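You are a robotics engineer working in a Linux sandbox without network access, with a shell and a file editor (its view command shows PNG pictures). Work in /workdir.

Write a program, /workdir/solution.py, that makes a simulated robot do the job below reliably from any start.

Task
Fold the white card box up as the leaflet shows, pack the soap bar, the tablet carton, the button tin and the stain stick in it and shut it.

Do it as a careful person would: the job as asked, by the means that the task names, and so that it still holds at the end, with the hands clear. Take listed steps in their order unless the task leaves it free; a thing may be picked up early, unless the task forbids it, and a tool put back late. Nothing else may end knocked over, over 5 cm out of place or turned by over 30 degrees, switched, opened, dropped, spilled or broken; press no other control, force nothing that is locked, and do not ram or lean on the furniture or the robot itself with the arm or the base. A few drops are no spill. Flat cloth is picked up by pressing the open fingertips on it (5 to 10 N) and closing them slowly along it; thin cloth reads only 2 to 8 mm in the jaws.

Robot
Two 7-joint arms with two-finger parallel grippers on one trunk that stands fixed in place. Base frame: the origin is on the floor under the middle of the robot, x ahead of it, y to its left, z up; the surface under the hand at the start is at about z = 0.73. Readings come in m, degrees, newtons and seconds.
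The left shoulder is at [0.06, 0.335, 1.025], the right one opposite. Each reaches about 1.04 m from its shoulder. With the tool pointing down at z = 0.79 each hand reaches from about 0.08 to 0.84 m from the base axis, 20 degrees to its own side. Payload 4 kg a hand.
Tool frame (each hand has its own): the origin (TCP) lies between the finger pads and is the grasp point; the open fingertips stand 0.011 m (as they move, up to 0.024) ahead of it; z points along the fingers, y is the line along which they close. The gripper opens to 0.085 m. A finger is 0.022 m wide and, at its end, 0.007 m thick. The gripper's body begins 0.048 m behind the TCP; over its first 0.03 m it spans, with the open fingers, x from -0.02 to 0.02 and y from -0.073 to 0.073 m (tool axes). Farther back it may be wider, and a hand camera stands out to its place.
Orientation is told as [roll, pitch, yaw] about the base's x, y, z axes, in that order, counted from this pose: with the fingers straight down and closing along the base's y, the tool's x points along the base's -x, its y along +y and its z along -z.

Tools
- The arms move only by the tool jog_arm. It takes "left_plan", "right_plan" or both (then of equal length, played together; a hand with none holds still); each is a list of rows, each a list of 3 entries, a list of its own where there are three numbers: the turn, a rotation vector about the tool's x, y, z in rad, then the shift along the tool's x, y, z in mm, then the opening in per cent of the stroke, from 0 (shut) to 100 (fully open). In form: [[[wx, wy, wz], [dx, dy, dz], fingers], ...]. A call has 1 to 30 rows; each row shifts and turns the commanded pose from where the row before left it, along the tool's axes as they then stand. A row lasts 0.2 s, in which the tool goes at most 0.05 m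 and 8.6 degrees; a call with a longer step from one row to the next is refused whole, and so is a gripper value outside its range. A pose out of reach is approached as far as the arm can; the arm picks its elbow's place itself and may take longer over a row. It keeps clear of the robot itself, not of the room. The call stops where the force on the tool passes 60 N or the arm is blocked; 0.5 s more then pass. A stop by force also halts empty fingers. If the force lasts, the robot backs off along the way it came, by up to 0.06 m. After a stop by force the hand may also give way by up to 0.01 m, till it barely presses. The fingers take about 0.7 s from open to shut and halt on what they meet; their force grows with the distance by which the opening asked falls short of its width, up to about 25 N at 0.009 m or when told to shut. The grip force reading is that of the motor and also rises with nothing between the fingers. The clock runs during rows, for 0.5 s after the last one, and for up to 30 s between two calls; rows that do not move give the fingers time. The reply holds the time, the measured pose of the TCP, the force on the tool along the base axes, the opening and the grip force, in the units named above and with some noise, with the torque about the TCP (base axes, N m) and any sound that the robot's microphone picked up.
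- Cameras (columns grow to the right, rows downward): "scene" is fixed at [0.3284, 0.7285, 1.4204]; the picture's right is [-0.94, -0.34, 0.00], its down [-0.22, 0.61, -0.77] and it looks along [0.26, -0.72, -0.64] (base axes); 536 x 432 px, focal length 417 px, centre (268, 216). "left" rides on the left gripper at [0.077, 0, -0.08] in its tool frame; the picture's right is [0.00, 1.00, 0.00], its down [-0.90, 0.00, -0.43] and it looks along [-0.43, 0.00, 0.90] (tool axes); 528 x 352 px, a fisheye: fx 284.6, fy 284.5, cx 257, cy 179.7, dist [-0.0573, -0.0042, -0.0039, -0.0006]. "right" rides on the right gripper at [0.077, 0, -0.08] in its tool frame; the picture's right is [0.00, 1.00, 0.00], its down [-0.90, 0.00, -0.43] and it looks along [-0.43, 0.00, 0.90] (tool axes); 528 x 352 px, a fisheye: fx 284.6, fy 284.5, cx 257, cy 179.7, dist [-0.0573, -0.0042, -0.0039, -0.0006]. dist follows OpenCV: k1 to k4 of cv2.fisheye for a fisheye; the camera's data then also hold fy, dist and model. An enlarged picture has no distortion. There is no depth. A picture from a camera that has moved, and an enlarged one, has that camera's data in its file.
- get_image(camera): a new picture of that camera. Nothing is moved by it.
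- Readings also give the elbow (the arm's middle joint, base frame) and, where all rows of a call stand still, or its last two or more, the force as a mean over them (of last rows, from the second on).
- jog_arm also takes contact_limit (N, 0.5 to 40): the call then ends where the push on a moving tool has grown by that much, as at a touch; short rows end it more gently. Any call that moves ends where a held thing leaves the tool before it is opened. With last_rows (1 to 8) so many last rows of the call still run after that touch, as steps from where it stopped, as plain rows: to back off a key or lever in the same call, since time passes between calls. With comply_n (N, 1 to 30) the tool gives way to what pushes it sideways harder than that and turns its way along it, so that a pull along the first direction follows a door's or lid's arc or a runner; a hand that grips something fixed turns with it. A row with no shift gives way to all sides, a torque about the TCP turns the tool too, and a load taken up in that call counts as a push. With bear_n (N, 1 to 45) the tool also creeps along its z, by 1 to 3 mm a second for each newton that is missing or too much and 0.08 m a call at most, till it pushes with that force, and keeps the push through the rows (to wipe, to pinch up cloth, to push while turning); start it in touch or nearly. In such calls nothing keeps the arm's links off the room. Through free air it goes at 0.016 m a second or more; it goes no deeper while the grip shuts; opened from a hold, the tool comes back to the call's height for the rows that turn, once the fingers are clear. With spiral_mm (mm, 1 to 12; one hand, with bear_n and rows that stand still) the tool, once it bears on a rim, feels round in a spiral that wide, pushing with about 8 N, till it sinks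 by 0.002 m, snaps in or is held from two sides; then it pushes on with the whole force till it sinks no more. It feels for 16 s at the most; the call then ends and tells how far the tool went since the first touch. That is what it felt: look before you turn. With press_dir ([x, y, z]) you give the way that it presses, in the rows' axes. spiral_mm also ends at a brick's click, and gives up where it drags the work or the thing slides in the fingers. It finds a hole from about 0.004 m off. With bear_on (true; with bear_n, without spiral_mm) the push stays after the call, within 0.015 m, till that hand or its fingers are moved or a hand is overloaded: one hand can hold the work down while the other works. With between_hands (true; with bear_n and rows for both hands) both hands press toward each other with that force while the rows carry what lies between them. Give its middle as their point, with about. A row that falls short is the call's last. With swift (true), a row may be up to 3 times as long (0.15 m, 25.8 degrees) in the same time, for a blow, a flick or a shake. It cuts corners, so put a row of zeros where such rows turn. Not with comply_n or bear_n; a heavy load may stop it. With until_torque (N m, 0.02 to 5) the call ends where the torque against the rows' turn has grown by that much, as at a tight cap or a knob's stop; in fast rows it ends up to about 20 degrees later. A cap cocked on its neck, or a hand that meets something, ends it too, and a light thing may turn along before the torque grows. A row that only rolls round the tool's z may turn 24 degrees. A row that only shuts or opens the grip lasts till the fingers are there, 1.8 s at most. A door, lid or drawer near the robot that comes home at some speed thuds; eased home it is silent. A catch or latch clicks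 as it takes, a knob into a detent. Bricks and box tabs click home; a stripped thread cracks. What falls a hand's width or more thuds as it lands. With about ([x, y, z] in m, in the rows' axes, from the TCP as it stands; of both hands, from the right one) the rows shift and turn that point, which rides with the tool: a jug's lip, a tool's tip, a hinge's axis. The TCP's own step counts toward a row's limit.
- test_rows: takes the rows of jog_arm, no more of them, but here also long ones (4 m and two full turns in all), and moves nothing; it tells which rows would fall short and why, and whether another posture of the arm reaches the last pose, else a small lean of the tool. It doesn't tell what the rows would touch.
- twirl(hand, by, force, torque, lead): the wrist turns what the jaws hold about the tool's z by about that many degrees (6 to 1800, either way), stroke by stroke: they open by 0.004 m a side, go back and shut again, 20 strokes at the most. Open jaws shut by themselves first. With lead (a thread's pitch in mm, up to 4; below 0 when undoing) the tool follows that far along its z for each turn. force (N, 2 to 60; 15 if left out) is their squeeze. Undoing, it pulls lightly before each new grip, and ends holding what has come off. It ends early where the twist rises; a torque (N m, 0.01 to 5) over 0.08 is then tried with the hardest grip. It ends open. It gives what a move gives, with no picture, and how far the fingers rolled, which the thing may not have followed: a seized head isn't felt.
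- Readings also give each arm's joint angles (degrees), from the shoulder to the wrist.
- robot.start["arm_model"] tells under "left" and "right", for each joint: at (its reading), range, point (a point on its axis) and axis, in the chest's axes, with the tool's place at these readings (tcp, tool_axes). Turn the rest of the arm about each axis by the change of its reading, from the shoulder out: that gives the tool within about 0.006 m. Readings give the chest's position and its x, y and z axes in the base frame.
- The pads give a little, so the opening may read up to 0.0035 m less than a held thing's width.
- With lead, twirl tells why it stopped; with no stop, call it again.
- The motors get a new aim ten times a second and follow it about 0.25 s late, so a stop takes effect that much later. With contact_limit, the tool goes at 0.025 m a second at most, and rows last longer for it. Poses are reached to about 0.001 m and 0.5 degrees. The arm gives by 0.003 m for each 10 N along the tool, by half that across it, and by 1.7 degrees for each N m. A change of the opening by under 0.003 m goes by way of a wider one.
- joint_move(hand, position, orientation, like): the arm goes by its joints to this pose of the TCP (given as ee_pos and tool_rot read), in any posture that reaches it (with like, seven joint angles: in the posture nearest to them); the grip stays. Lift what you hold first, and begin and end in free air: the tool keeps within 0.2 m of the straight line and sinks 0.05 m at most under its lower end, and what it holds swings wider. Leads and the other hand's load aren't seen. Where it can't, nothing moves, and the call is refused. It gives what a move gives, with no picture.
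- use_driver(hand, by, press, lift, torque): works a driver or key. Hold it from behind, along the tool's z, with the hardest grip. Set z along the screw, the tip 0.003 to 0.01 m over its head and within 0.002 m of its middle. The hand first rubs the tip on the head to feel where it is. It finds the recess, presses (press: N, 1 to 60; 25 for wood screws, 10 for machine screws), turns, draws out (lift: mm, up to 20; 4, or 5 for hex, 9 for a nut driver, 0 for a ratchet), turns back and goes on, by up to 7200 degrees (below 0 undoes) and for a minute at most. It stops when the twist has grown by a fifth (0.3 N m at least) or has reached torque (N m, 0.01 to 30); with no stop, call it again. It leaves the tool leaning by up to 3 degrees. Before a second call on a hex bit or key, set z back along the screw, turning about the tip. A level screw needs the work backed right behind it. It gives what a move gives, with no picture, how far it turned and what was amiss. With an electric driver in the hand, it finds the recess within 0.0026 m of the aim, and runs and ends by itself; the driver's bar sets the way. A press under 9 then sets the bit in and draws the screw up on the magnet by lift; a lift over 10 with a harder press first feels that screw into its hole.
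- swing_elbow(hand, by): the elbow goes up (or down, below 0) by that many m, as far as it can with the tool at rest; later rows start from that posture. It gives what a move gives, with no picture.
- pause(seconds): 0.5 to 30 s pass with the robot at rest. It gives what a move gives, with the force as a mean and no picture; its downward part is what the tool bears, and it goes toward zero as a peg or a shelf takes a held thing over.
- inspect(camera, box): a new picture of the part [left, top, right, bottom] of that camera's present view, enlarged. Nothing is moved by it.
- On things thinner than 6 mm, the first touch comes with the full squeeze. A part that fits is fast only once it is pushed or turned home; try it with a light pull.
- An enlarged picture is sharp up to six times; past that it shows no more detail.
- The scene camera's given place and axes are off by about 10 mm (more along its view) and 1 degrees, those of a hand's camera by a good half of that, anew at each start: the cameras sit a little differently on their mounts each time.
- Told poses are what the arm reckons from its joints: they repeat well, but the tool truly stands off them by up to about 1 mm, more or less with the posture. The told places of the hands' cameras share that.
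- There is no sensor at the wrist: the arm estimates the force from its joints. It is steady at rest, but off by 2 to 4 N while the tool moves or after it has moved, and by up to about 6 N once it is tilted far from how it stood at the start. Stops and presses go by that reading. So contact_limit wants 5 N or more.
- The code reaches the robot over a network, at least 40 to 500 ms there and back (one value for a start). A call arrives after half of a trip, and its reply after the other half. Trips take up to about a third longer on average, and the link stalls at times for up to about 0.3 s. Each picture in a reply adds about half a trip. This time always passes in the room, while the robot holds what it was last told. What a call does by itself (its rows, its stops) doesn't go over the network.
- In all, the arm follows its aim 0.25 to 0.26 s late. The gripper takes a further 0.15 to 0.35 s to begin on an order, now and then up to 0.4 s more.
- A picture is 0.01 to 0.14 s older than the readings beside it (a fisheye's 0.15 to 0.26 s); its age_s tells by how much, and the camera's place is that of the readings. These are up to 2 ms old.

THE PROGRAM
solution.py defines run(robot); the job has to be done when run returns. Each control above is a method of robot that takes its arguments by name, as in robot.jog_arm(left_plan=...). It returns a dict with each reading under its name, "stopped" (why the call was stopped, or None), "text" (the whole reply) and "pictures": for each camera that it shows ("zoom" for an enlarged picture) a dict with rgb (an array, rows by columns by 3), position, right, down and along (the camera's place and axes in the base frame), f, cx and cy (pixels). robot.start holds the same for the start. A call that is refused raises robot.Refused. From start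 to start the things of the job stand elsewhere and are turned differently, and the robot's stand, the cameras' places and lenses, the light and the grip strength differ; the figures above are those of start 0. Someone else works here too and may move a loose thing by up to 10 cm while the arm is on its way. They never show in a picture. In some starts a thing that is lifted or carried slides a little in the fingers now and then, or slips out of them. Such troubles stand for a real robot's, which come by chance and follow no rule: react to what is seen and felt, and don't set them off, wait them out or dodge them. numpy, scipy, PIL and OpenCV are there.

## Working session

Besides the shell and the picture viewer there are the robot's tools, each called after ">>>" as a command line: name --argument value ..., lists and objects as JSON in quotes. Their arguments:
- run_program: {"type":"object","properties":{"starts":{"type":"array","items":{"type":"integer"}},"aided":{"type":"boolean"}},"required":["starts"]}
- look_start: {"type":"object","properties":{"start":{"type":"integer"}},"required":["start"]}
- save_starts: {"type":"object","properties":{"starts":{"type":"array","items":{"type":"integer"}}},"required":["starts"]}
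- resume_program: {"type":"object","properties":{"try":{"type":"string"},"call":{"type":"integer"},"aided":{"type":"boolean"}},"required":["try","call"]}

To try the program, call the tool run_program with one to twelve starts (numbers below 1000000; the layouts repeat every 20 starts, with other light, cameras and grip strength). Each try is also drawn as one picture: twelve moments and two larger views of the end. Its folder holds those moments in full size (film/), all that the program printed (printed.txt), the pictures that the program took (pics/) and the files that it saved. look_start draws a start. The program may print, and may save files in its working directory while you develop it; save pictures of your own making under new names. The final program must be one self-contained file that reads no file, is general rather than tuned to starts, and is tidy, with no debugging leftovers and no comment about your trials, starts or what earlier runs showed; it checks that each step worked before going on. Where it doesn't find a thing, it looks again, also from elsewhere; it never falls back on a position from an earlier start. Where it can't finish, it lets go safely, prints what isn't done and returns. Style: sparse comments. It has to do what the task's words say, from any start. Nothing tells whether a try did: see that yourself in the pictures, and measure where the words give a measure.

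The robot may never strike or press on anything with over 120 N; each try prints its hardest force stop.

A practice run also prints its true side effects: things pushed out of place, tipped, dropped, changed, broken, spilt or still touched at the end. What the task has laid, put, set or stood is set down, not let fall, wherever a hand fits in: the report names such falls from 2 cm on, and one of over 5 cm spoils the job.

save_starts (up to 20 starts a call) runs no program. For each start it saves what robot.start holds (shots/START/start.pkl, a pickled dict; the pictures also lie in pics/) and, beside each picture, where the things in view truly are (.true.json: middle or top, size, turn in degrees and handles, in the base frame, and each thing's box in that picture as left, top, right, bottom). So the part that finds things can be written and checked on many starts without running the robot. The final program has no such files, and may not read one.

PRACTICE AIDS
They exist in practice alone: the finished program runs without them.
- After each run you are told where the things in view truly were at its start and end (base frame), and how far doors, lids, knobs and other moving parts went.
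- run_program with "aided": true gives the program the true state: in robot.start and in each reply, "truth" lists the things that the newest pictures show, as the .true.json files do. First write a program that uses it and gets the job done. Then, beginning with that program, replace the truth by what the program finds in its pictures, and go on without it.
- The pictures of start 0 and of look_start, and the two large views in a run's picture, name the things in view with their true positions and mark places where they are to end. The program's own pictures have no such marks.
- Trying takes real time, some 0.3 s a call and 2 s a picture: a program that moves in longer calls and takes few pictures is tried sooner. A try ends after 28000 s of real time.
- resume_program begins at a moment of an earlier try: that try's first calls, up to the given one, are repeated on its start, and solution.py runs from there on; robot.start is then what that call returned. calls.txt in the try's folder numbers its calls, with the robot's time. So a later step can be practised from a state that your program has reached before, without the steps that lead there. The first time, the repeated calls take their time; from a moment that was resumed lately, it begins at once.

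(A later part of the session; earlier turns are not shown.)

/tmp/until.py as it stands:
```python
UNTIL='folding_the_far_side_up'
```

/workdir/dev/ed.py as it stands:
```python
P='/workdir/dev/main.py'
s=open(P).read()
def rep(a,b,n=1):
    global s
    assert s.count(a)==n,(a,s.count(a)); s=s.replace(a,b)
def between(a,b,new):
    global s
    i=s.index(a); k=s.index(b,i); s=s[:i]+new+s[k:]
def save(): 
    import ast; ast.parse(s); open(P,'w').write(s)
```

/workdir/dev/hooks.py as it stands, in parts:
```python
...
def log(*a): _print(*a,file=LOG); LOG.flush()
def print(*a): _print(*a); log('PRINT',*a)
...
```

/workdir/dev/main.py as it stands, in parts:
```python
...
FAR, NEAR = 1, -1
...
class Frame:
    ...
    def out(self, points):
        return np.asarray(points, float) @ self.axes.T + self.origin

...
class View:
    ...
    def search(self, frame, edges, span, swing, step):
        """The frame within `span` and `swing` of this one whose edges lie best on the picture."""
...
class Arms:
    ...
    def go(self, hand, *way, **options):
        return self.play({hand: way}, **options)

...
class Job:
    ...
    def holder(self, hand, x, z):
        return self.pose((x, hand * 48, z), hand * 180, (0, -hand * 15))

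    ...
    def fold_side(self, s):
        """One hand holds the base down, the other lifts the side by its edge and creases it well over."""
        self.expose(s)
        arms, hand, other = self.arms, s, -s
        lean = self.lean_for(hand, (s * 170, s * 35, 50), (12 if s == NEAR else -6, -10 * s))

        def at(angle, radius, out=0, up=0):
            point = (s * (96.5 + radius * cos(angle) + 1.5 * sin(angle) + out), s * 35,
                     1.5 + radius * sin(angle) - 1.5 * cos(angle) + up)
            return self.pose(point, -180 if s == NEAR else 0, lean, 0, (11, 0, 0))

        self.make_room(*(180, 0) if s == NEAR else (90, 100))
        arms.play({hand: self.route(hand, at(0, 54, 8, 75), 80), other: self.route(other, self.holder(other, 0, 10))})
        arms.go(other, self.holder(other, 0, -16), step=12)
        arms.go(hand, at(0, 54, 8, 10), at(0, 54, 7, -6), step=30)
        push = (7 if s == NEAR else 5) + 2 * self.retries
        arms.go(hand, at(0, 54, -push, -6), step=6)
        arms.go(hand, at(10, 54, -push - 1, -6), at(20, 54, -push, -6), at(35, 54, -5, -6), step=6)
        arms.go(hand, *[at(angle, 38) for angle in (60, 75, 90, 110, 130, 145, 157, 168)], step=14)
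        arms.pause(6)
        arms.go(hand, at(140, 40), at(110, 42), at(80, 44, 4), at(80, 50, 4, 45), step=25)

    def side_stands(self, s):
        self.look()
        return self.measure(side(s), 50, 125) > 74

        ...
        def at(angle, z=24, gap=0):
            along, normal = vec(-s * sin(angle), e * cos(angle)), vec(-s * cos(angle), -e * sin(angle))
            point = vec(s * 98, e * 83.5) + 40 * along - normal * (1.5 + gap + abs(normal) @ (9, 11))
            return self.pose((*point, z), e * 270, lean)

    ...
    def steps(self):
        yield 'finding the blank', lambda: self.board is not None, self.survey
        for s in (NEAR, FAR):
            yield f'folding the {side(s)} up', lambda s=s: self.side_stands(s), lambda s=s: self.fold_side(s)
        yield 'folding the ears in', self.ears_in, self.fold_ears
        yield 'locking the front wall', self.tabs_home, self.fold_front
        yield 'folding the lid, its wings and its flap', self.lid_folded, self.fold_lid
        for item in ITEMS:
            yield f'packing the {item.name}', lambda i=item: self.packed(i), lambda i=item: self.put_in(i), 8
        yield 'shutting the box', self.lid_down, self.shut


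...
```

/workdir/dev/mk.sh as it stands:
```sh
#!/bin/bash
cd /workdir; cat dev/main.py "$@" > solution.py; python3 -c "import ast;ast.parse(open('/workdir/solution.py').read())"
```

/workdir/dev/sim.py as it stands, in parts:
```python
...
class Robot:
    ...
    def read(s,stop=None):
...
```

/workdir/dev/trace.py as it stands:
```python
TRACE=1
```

```bash
cd /workdir; cut -c1-200 runs/029_start400/log.txt | sed -n '15,200p'; for r in 025_start320 019_start200; do echo $r; grep -A25 "STEP folding the near" runs/$r/log.txt | grep -E "fold_side|look|ns " | cut -c1-200|head -12; done
```

```text
     #19 photograph l[-54.2 -25.9 212.6] e[-0.6 -1.0 0.4] F[0.9 0.3 2.4] w0.0 
  mounts [-0.7 -6.2 4.4 0.6 -0.1 1.1] [4.3 1.8 3.1 0.1 -0.4 0.7] sup 0.92 0.92 0.97 0.91 0.91 0.93 board [0.1 -71.8 0.0 0.0] z 741.6
  #20 t=41 calibrated sup 0.95  err [-2.1 0.1 -0.4 1.0] 
STEP folding the near side up #20
     ns 0 (0.98) true 0
     #21 expose l[0.1 47.7 3.1] e[0.0 -0.2 6.1] F[-5.1 2.4 13.4] w0.0 
     #22 expose l[-36.6 48.0 9.1] e[-0.5 -0.0 -0.9] F[-0.4 0.8 1.8] w0.0 
     #23 photograph l[-53.2 -25.4 211.9] e[0.5 -0.5 -0.3] F[-0.9 0.2 2.2] w0.0 
  #24 t=49 look sup 0.96 moved [-19.9 0.1 1.7] err [-0.9 1.0 -0.4 0.8] 
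     #25 expose l[-0.1 48.9 3.3] e[-0.2 0.8 6.3] F[-5.2 1.9 12.7] w0.0 
     #26 expose l[-9.1 49.1 9.8] e[-0.3 1.0 -0.2] F[-2.3 -0.2 1.1] w0.0 
     #27 photograph l[-53.6 -24.5 213.0] e[-0.0 0.4 0.8] F[-1.6 1.1 1.7] w0.0 
  #28 t=54 look sup 0.97 moved [-4.0 0.8 0.4] err [-1.0 0.6 -0.4 0.8] 
     #29 travel l[-0.7 139.9 139.2] e[-0.8 -0.2 -0.8] F[-1.0 -1.4 0.8] w0.0 
     #30 fold_side r[-169.9 -34.8 72.7] e[-0.5 0.0 -0.0] F[1.6 -0.4 0.0] w0.0 l[-0.0 48.9 9.6] e[-0.2 0.9 -0.4] F[-1.4 0.8 0.7] w0.0 
     #31 fold_side l[-0.1 48.4 2.9] e[-0.3 0.6 18.8] F[-12.3 5.8 35.6] w0.0 
     #32 fold_side r[-168.6 -35.0 -7.3] e[-0.3 -0.2 1.0] F[-0.2 -1.3 0.8] w0.0 
     #33 fold_side r[-157.2 -35.0 -8.7] e[-2.7 -0.3 -0.3] F[-2.4 -0.4 -0.3] w0.0 
     #34 fold_side r[-147.9 -34.3 23.5] e[-0.5 0.5 0.5] F[0.1 -1.1 0.5] w0.0 
     #35 fold_side r[-70.5 -34.2 8.6] e[-0.1 0.6 -0.0] F[0.3 -0.7 0.7] w0.0 
     #37 fold_side r[-121.1 -35.2 93.4] e[0.4 -0.4 0.2] F[0.4 0.7 0.3] w0.0 
     #38 travel r[-29.3 -408.6 169.8] e[0.7 1.5 -0.2] F[0.6 0.5 0.6] w0.0 
     #39 photograph l[-53.4 -25.0 212.2] e[0.3 0.1 -0.0] F[0.0 -0.6 2.4] w0.0 
  #40 t=81 look sup 0.97 moved [2.4 -0.9 0.7] err [-1.5 0.7 -0.4 0.9] 
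     ns 0 (0.22) true 0
     #41 expose l[-0.9 48.4 3.1] e[-1.0 0.4 6.1] F[-4.2 2.3 14.0] w0.0 
     #42 expose l[-8.1 48.5 9.5] e[-0.5 0.4 -0.5] F[-0.3 -1.3 -0.3] w0.0 
     #43 photograph l[-54.3 -25.2 212.4] e[-0.7 -0.3 0.2] F[-0.4 0.0 1.4] w0.0 
  #44 t=87 look sup 0.96 moved [-2.3 -0.1 0.3] err [-0.8 0.5 -0.4 0.9] 
     #45 expose l[0.5 47.7 3.3] e[0.5 -0.3 6.3] F[-3.6 1.9 13.1] w0.0 
     #46 expose l[-4.3 48.5 9.4] e[0.3 0.5 -0.6] F[-0.3 -0.3 0.5] w0.0 
     #47 photograph l[-53.9 -25.0 212.4] e[-0.2 -0.1 0.2] F[0.0 -0.9 0.7] w0.0 
  #48 t=92 look sup 0.97 moved [-1.2 -0.0 0.1] err [-1.0 0.4 -0.4 0.9] 
     #49 travel l[-0.5 140.2 139.3] e[-0.5 0.2 -0.7] F[-0.7 0.6 1.7] w0.0 
     #50 fold_side r[-170.4 -36.1 73.4] e[-1.0 -1.3 0.7] F[0.3 0.2 -0.1] w0.0 l[0.3 48.2 10.2] e[0.3 0.2 0.2] F[-1.1 -0.6 1.2] w0.0 
     #51 fold_side l[0.6 47.9 2.9] e[0.5 0.1 18.8] F[-10.2 5.7 35.9] w0.0 
     #52 fold_side r[-169.8 -36.2 -8.1] e[-1.4 -1.4 0.2] F[1.9 0.0 -0.4] w0.0 
     #53 fold_side r[-157.1 -36.0 -8.5] e[-4.5 -1.5 -0.1] F[-4.3 -0.7 0.8] w0.0 
     #54 fold_side r[-149.3 -35.9 23.0] e[-1.8 -1.2 0.0] F[-0.5 -0.8 0.3] w0.0 
     #55 fold_side r[-71.6 -35.8 9.4] e[-1.1 -1.0 0.8] F[0.2 0.3 1.4] w0.0 
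     #57 fold_side r[-122.2 -35.7 93.6] e[-0.7 -0.9 0.4] F[0.1 -0.3 -0.2] w0.0 
     #58 travel r[-30.7 -411.5 170.5] e[-0.5 -1.7 0.5] F[-0.8 -0.8 -0.2] w0.0 
     #59 photograph l[-53.7 -24.9 211.9] e[-0.1 0.1 -0.3] F[-0.7 -0.1 1.7] w0.0 
  #60 t=119 look sup 0.97 moved [2.4 -0.6 0.5] err [-1.6 1.0 -0.4 0.8] 
     ns 0 (0.62) true 0
     #61 expose l[1.5 47.9 3.1] e[1.4 0.0 6.1] F[-3.4 -0.4 11.5] w0.0 
     #62 expose l[-7.2 48.1 9.5] e[0.1 0.0 -0.5] F[-1.6 1.2 0.9] w0.0 
     #63 photograph l[-53.0 -25.5 212.5] e[0.7 -0.5 0.3] F[-0.3 0.4 0.9] w0.0 
  #64 t=125 look sup 0.96 moved [-3.2 0.4 0.4] err [-0.8 1.2 -0.4 0.8] 
     #65 travel l[-0.5 140.2 139.5] e[-0.5 0.2 -0.5] F[-0.4 0.9 2.3] w0.0 
     #66 fold_side r[-169.8 -35.1 73.3] e[-0.5 -0.5 0.6] F[0.7 0.1 -0.5] w0.0 l[-0.5 48.4 9.7] e[-0.6 0.3 -0.3] F[1.0 -0.5 -0.8] w0.0 
     #67 fold_side l[-0.3 48.2 2.8] e[-0.5 0.3 18.8] F[-9.7 5.5 35.6] w0.0 
     #68 fold_side r[-169.3 -35.8 -7.5] e[-0.9 -1.1 0.8] F[0.7 -1.8 1.0] w0.0 
     #69 fold_side r[-155.8 -36.2 -8.2] e[-5.3 -1.8 0.2] F[-6.2 -1.8 1.6] w0.0 
     #70 fold_side r[-152.1 -36.5 21.0] e[-4.4 -2.0 -1.9] F[-3.8 -1.7 -2.2] w0.0 ns=25
     #71 fold_side r[-71.5 -35.4 9.8] e[-1.1 -0.7 1.2] F[-0.4 0.1 1.3] w0.0 ns=5
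     #73 fold_side r[-121.9 -34.5 93.3] e[-0.5 0.2 0.1] F[0.3 -0.9 0.8] w0.0 ns=5
     #74 travel r[-30.3 -410.2 170.5] e[-0.3 -0.3 0.5] F[0.7 0.7 0.0] w0.0 ns=5
     #75 photograph l[-54.3 -25.2 212.0] e[-0.6 -0.3 -0.2] F[0.5 -2.5 2.0] w0.0 ns=5
  #76 t=152 look sup 0.97 moved [2.1 -0.5 0.6] err [-1.7 1.8 -0.4 0.9] ns=5
     ns 0 (0.28) true 5
     #77 withdraw l[-56.5 -24.1 212.4] e[0.0 -0.1 0.3] F[-0.4 -2.4 2.3] w0.0 ns=5
     #78 withdraw r[-36.6 -409.2 199.8] e[-0.1 -0.0 -0.1] F[-0.2 -0.2 -0.2] w0.0 ns=5
PRINT Stopped: folding the near side up did not work. Not done: folding the near side up; folding the far side up; folding the ears in; locking the front wall; folding the lid, its wings and its flap;
025_start320
     ns 0 (0.99) true 0
  #24 t=50 look sup 0.97 moved [-21.7 0.7 1.9] err [-0.0 -0.2 0.5 -0.1] 
  #28 t=56 look sup 0.96 moved [-2.7 -0.7 0.4] err [0.3 -1.0 0.5 -0.1] 
     #30 fold_side r[-169.1 -34.2 72.7] e[0.1 0.5 -0.0] F[-0.7 -0.6 1.4] w0.0 l[0.5 49.3 10.2] e[0.5 1.3 0.2] F[1.2 0.4 0.0] w0.0 
     #31 fold_side l[1.2 48.5 3.0] e[1.1 0.7 18.9] F[-11.0 6.1 34.2] w0.0 
     #32 fold_side r[-168.8 -33.9 -7.2] e[-0.6 0.8 1.1] F[-2.0 1.4 1.6] w0.0 
     #33 fold_side r[-157.1 -34.8 -8.5] e[-2.8 -0.1 -0.2] F[-6.2 -0.2 -0.2] w0.0 
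     #34 fold_side r[-151.5 -35.9 19.9] e[-3.9 -1.2 -3.0] F[-6.3 0.3 -4.3] w0.0 ns=26
     #35 fold_side r[-74.5 -34.0 16.3] e[-4.1 0.6 7.7] F[-10.3 -4.8 15.9] w0.0 ns=139 nsfe=-8 nsbe=-7
     #37 fold_side r[-121.3 -35.0 94.0] e[0.1 -0.2 0.8] F[0.2 1.9 -0.9] w0.0 ns=84 nsfe=-5 nsbe=-5
  #40 t=83 look sup 0.95 moved [10.9 1.1 2.5] err [0.1 0.5 0.5 -0.0] ns=84 nsfe=-5 nsbe=-5
     ns 84 (0.98) true 84
019_start200
     ns 0 (0.99) true 0
  #24 t=53 look sup 0.96 moved [-19.5 0.3 1.6] err [0.1 0.1 0.3 0.1] 
  #28 t=59 look sup 0.97 moved [-4.0 -0.1 0.4] err [0.1 0.9 0.3 0.2] 
     #30 fold_side r[-166.1 -33.5 73.6] e[3.0 1.4 0.9] F[0.5 0.8 0.4] w0.0 l[-0.3 48.3 9.6] e[-0.4 0.3 -0.4] F[0.0 -0.6 0.3] w0.0 
     #31 fold_side l[0.2 47.8 2.6] e[0.1 0.0 18.5] F[-10.4 6.6 33.0] w0.0 
     #32 fold_side r[-165.4 -34.2 -7.7] e[2.7 0.7 0.6] F[-0.7 1.5 -0.5] w0.0 
     #33 fold_side r[-156.1 -34.8 -8.4] e[-1.8 0.1 -0.0] F[-6.4 -0.5 1.4] w0.0 
     #34 fold_side r[-147.7 -35.2 21.0] e[-0.3 -0.3 -1.9] F[-4.6 -1.1 -2.9] w0.0 ns=32
     #35 fold_side r[-70.6 -33.4 21.8] e[-0.5 1.4 13.2] F[-11.0 -2.9 18.7] w0.0 ns=144 nsfe=-19 nsbe=-19
     #37 fold_side r[-118.8 -34.4 94.4] e[2.5 0.5 1.2] F[-0.9 -0.3 -1.2] w0.0 nsfe=-31 nsbe=-31
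  #40 t=88 look sup 0.97 moved [5.0 -0.7 1.0] err [0.1 0.3 0.3 0.2] nsfe=-31 nsbe=-31
     ns 91 (0.97) true 91
```

```bash
cd /workdir; cat > dev/t_side.py <<'E'
import re,glob,sys
pat=re.compile(r'#(\d+) fold_side (\w)\[([^\]]*)\] e\[([^\]]*)\] F\[([^\]]*)\] w[\d.]+ ?(.*)')
for f in sorted(sum((glob.glob('runs/%s*/log.txt'%p) for p in sys.argv[1:]),[])):
    L=open(f).read().split('\n'); step=None; grp=[]; out=[]
    for l in L:
        if l.startswith('STEP'): step=l
        m=pat.search(l)
        if m: grp.append(m); continue
        if '!!' in l: continue
        if len(grp)>=7:
            v=lambda m,i:[float(x) for x in m.group(i).split()]
            key='ns' if 'near' in step else 'fs'
            ang=lambda m:(re.search(r'\b'+key+r'=(-?\d+)',m.group(6)) or [0,'-'])[1]
            h,a,b,c,d=grp[1],grp[2],grp[-4],grp[-3],grp[-2]
            out.append('%s hold%6.1f | z%5.1f e%5.1f F%5.1f | e%5.1f F%5.1f %3s | %3s %3s'%(key,v(h,5)[0],v(b,3)[2],v(b,4)[0]-v(a,4)[0],v(b,5)[0]-v(a,5)[0],v(c,4)[0]-v(a,4)[0],v(c,5)[0]-v(a,5)[0],ang(c),ang(d),ang(grp[-1])))
        grp=[]
    if out: print(f.split('/')[1][:12].ljust(12),'   ||   '.join(out))
E
python3 dev/t_side.py 019 020 025 029
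```

```text
019_start200 ns hold -10.4 | z -8.4 e -4.5 F -5.7 | e -3.0 F -3.9  32 | 144   -   ||   fs hold  -8.2 | z -1.5 e  5.4 F 10.2 | e  3.7 F  7.3  36 | 142  86
019_start203 ns hold -10.5 | z -8.2 e -2.9 F -5.2 | e -3.5 F -6.3  27 | 143   -   ||   fs hold -12.7 | z -1.8 e  5.2 F  9.0 | e  4.1 F  6.5  37 | 143  87
019_start204 ns hold -10.0 | z -8.9 e -3.0 F -6.0 | e -2.8 F -5.9  28 | 144   -   ||   fs hold -10.5 | z -3.8 e  3.7 F  5.7 | e  2.3 F  3.7  38 | 142  87
019_start207 ns hold  -8.4 | z -8.0 e -3.6 F -4.6 | e -2.9 F -4.0  33 | 144   -   ||   fs hold  -7.3 | z -5.7 e  5.1 F  6.2 | e  4.0 F  4.7  36 | 144   -
019_start208 ns hold -11.3 | z -7.9 e -5.0 F -5.8 | e -3.3 F -3.8  32 | 145   -   ||   fs hold  -7.1 | z -4.1 e  3.1 F  7.4 | e  2.3 F  5.9  36 | 142  86
019_start211 ns hold  -9.0 | z-10.4 e -3.5 F -3.7 | e -3.2 F -2.4  29 | 144   -   ||   fs hold  -8.4 | z -2.4 e  4.2 F  8.7 | e  2.6 F  5.9  37 | 142  86
019_start212 ns hold  -6.5 | z -8.8 e -2.3 F -4.2 | e -2.5 F -3.6  31 | 145   -   ||   fs hold  -8.7 | z -4.6 e  4.4 F  5.3 | e  2.7 F  5.8  38 | 144   -
019_start214 ns hold  -8.0 | z -9.2 e -4.7 F -6.8 | e -3.5 F -5.9  32 | 146  93   ||   fs hold  -6.6 | z -4.5 e  3.3 F  5.2 | e  1.8 F  6.1  38 | 143   -
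019_start216 ns hold -10.8 | z -8.8 e -3.4 F -6.2 | e -2.5 F -3.8  32 | 144   -   ||   fs hold  -9.4 | z -2.7 e  2.8 F  6.7 | e  2.3 F  5.6  35 | 142  86
019_start217 ns hold -10.1 | z -7.7 e -2.3 F -4.6 | e -3.2 F -4.2  29 | 143   -   ||   fs hold  -8.4 | z -4.7 e  4.7 F  8.2 | e  3.3 F  5.2  37 | 143   -
020_start301 ns hold  -9.5 | z -8.9 e -2.3 F -1.7 | e  0.9 F  0.9   - |   -   -   ||   ns hold  -7.9 | z -8.5 e -4.3 F -4.8 | e -0.5 F -2.5   5 |   5   5   ||   ns hold -11.7 | z -8.7 e -5.9 F -8.0 | e -3.9 F -3.0  27 | 143   -   ||   fs hold -11.5 | z -1.3 e  4.7 F  9.8 | e  3.2 F  6.6  36 | 142  86
020_start302 ns hold  -9.6 | z -8.2 e -3.1 F -4.4 | e -3.7 F -4.1  30 | 145   -   ||   fs hold  -7.8 | z -3.9 e  4.8 F  7.9 | e  3.5 F  5.8  37 | 143   -
020_start305 ns hold  -9.0 | z -8.5 e -3.9 F -7.7 | e -2.6 F -5.0  32 | 145   -   ||   fs hold  -8.5 | z -4.5 e  4.6 F  5.7 | e  3.5 F  4.5  36 | 143   -
020_start306 ns hold  -9.4 | z -7.8 e -2.9 F -4.2 | e -3.6 F -3.9  30 | 144   -   ||   fs hold  -5.1 | z -5.7 e  5.3 F  8.3 | e  3.5 F  6.9  38 | 144   -
020_start309 ns hold -10.4 | z -8.5 e -3.7 F -4.6 | e -3.5 F -3.3  31 | 143   -   ||   fs hold  -8.0 | z -3.5 e  3.7 F  8.3 | e  3.0 F  6.4  36 | 142  87
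020_start310 ns hold  -5.7 | z -8.9 e -4.3 F -8.2 | e -2.4 F -5.3  34 | 149  93   ||   fs hold  -9.3 | z -4.3 e  3.8 F  6.4 | e  3.4 F  7.0  36 | 143   -
020_start313 ns hold -10.5 | z -8.3 e -3.9 F -7.0 | e -2.4 F -3.3  33 | 145   -   ||   fs hold  -8.7 | z -5.1 e  4.8 F  6.9 | e  3.6 F  6.6  36 | 143   -
020_start315 ns hold  -5.8 | z -7.8 e -4.5 F -6.4 | e -2.5 F -5.5  34 | 146   -   ||   fs hold  -7.1 | z -6.0 e  4.2 F  7.8 | e  3.5 F  4.7  36 | 143   -
020_start316 ns hold  -8.9 | z -8.4 e -3.3 F -4.8 | e -3.2 F -3.6  29 | 143   -   ||   fs hold  -8.7 | z -3.4 e  4.6 F  7.3 | e  3.4 F  6.5  37 | 142  87
020_start318 ns hold  -6.6 | z -7.3 e -3.0 F -6.2 | e -1.3 F -2.8  34 | 147  93   ||   fs hold  -7.6 | z -4.9 e  4.1 F  5.2 | e  3.4 F  7.4  37 | 144   -
020_start319 ns hold  -5.1 | z -8.0 e -4.6 F -6.9 | e -3.0 F -4.4  34 | 146   -   ||   fs hold  -6.2 | z -4.8 e  4.8 F  7.2 | e  4.1 F  7.0  36 | 144   -
025_start320 ns hold -11.0 | z -8.5 e -2.2 F -4.2 | e -3.3 F -4.3  26 | 139  84   ||   fs hold  -9.6 | z -1.7 e  4.5 F  8.3 | e  3.2 F  6.4  36 | 142  86
025_start323 ns hold -10.2 | z -8.4 e -2.4 F -6.0 | e -2.2 F -4.9  30 | 145   -   ||   fs hold  -8.8 | z -4.3 e  4.7 F  8.4 | e  3.4 F  5.4  37 | 143   -
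025_start324 ns hold -10.1 | z -8.3 e -2.8 F -6.0 | e -2.2 F -4.8  30 | 144   -   ||   fs hold -11.3 | z -2.7 e  3.4 F  5.6 | e  2.7 F  4.5  37 | 142  86
025_start327 ns hold  -8.8 | z -9.0 e -3.8 F -4.6 | e -3.3 F -1.6  32 | 145   -   ||   fs hold  -7.2 | z -4.8 e  4.6 F  6.5 | e  3.9 F  6.3  36 | 143   -
025_start328 ns hold -11.8 | z -9.3 e -4.7 F -7.6 | e -3.3 F -3.9  32 | 144   -   ||   fs hold  -7.9 | z -4.5 e  5.4 F  6.7 | e  3.5 F  7.1  37 | 142  87
025_start331 ns hold  -9.5 | z -9.1 e -3.2 F -4.4 | e -2.8 F -2.8  29 | 144   -   ||   fs hold  -7.3 | z -2.7 e  5.4 F  9.9 | e  4.0 F  5.8  37 | 142   -
025_start334 ns hold -10.2 | z -7.9 e -3.3 F -4.9 | e -2.6 F -6.2  32 | 145   -   ||   fs hold  -7.9 | z -4.9 e  3.5 F  4.7 | e  2.5 F  4.1  36 | 143   -
025_start338 ns hold  -5.8 | z -7.7 e -4.2 F -7.0 | e -2.4 F -3.6  34 | 147  93   ||   fs hold  -7.3 | z -5.4 e  2.4 F  5.8 | e  2.5 F  4.7  35 | 143   -
029_start400 ns hold -12.3 | z -8.7 e -2.4 F -2.2 | e -0.2 F  0.3   - |   -   -   ||   ns hold -10.2 | z -8.5 e -3.1 F -6.2 | e -0.4 F -2.4   - |   -   -   ||   ns hold  -9.7 | z -8.2 e -4.4 F -6.9 | e -3.5 F -4.5  25 |   5   5
```

```bash
cd /workdir; for s in 400 401 402 403 404 405 406 407 408 409 410 411; do echo -n "$s: "; grep -c . runs/028_start$s/calls.txt | tr '\n' ' '; grep pause runs/028_start$s/calls.txt | awk '{printf "%s ", $2}'; echo; done
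```

```text
400: 74 72.4 106.8 138.6 
401: 271 81.2 130.2 168.6 190.0 213.1 234.0 325.6 344.6 362.4 380.8 396.9 598.2 
402: 271 84.2 149.3 186.4 207.1 229.2 249.3 337.4 355.4 372.7 390.3 405.2 579.8 
403: 262 75.7 125.3 164.9 186.5 211.1 231.8 319.9 340.5 358.2 377.1 393.1 574.9 
404: 273 73.1 120.0 158.2 178.6 201.3 221.0 305.0 323.8 342.1 360.4 376.0 565.5 
405: 257 82.2 128.7 166.1 185.9 208.0 227.7 311.5 330.2 348.0 364.7 379.8 543.3 
406: 254 86.3 134.0 169.1 188.9 212.8 232.0 321.8 340.0 357.2 374.9 390.3 553.2 
407: 253 78.4 127.8 166.6 187.5 210.3 230.4 320.9 340.3 357.9 377.1 392.6 560.7 
408: 268 79.8 119.6 174.9 212.9 236.5 261.2 283.7 383.3 403.8 423.0 444.3 461.1 654.1 
409: 255 85.9 139.8 181.1 205.9 231.2 254.9 354.9 376.0 397.0 418.1 436.1 630.0 
410: 252 88.6 145.1 186.3 210.6 237.0 260.9 362.6 383.2 403.4 424.7 442.3 631.4 
411: 307 79.3 115.5 166.1 205.1 226.3 249.8 271.2 361.4 380.4 398.4 416.7 432.5 674.1 
```

```bash
cd /workdir; python3 - <<'E'
import sys; sys.path.insert(0,'/workdir/dev')
from ed import *
rep("""        arms.go(other, self.holder(other, 0, -16), step=12)
""","""        # Pressing down, an arm also pushes away from the trunk. That would slacken the near finger's bite.
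        arms.go(other, self.holder(other, -8 if s == NEAR else 0, -16), step=12)
""")
rep("push = (7 if s == NEAR else 5) + 2 * self.retries","push = (9 if s == NEAR else 5) + 2 * self.retries")
rep("at(20, 54, -push, -6), at(35, 54, -5, -6), step=6)","at(20, 54, -push, -6), at(35, 54, -push, -6), step=6)")
rep("lambda s=s: self.side_stands(s), lambda s=s: self.fold_side(s)","lambda s=s: self.side_stands(s), lambda s=s: self.fold_side(s), 5")
save()
E
echo "UNTIL='folding_the_ears_in'" > /tmp/until.py; dev/mk.sh dev/hooks.py dev/trace.py /tmp/until.py; diff dev/main.py dev/main_028.py
```

```text
733,734c733
<         # Pressing down, an arm also pushes away from the trunk. That would slacken the near finger's bite.
<         arms.go(other, self.holder(other, -8 if s == NEAR else 0, -16), step=12)
---
>         arms.go(other, self.holder(other, 0, -16), step=12)
736c735
<         push = (9 if s == NEAR else 5) + 2 * self.retries
---
>         push = (7 if s == NEAR else 5) + 2 * self.retries
738c737
<         arms.go(hand, at(10, 54, -push - 1, -6), at(20, 54, -push, -6), at(35, 54, -push, -6), step=6)
---
>         arms.go(hand, at(10, 54, -push - 1, -6), at(20, 54, -push, -6), at(35, 54, -5, -6), step=6)
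1202c1201
<             yield f'folding the {side(s)} up', lambda s=s: self.side_stands(s), lambda s=s: self.fold_side(s), 5
---
>             yield f'folding the {side(s)} up', lambda s=s: self.side_stands(s), lambda s=s: self.fold_side(s)
```

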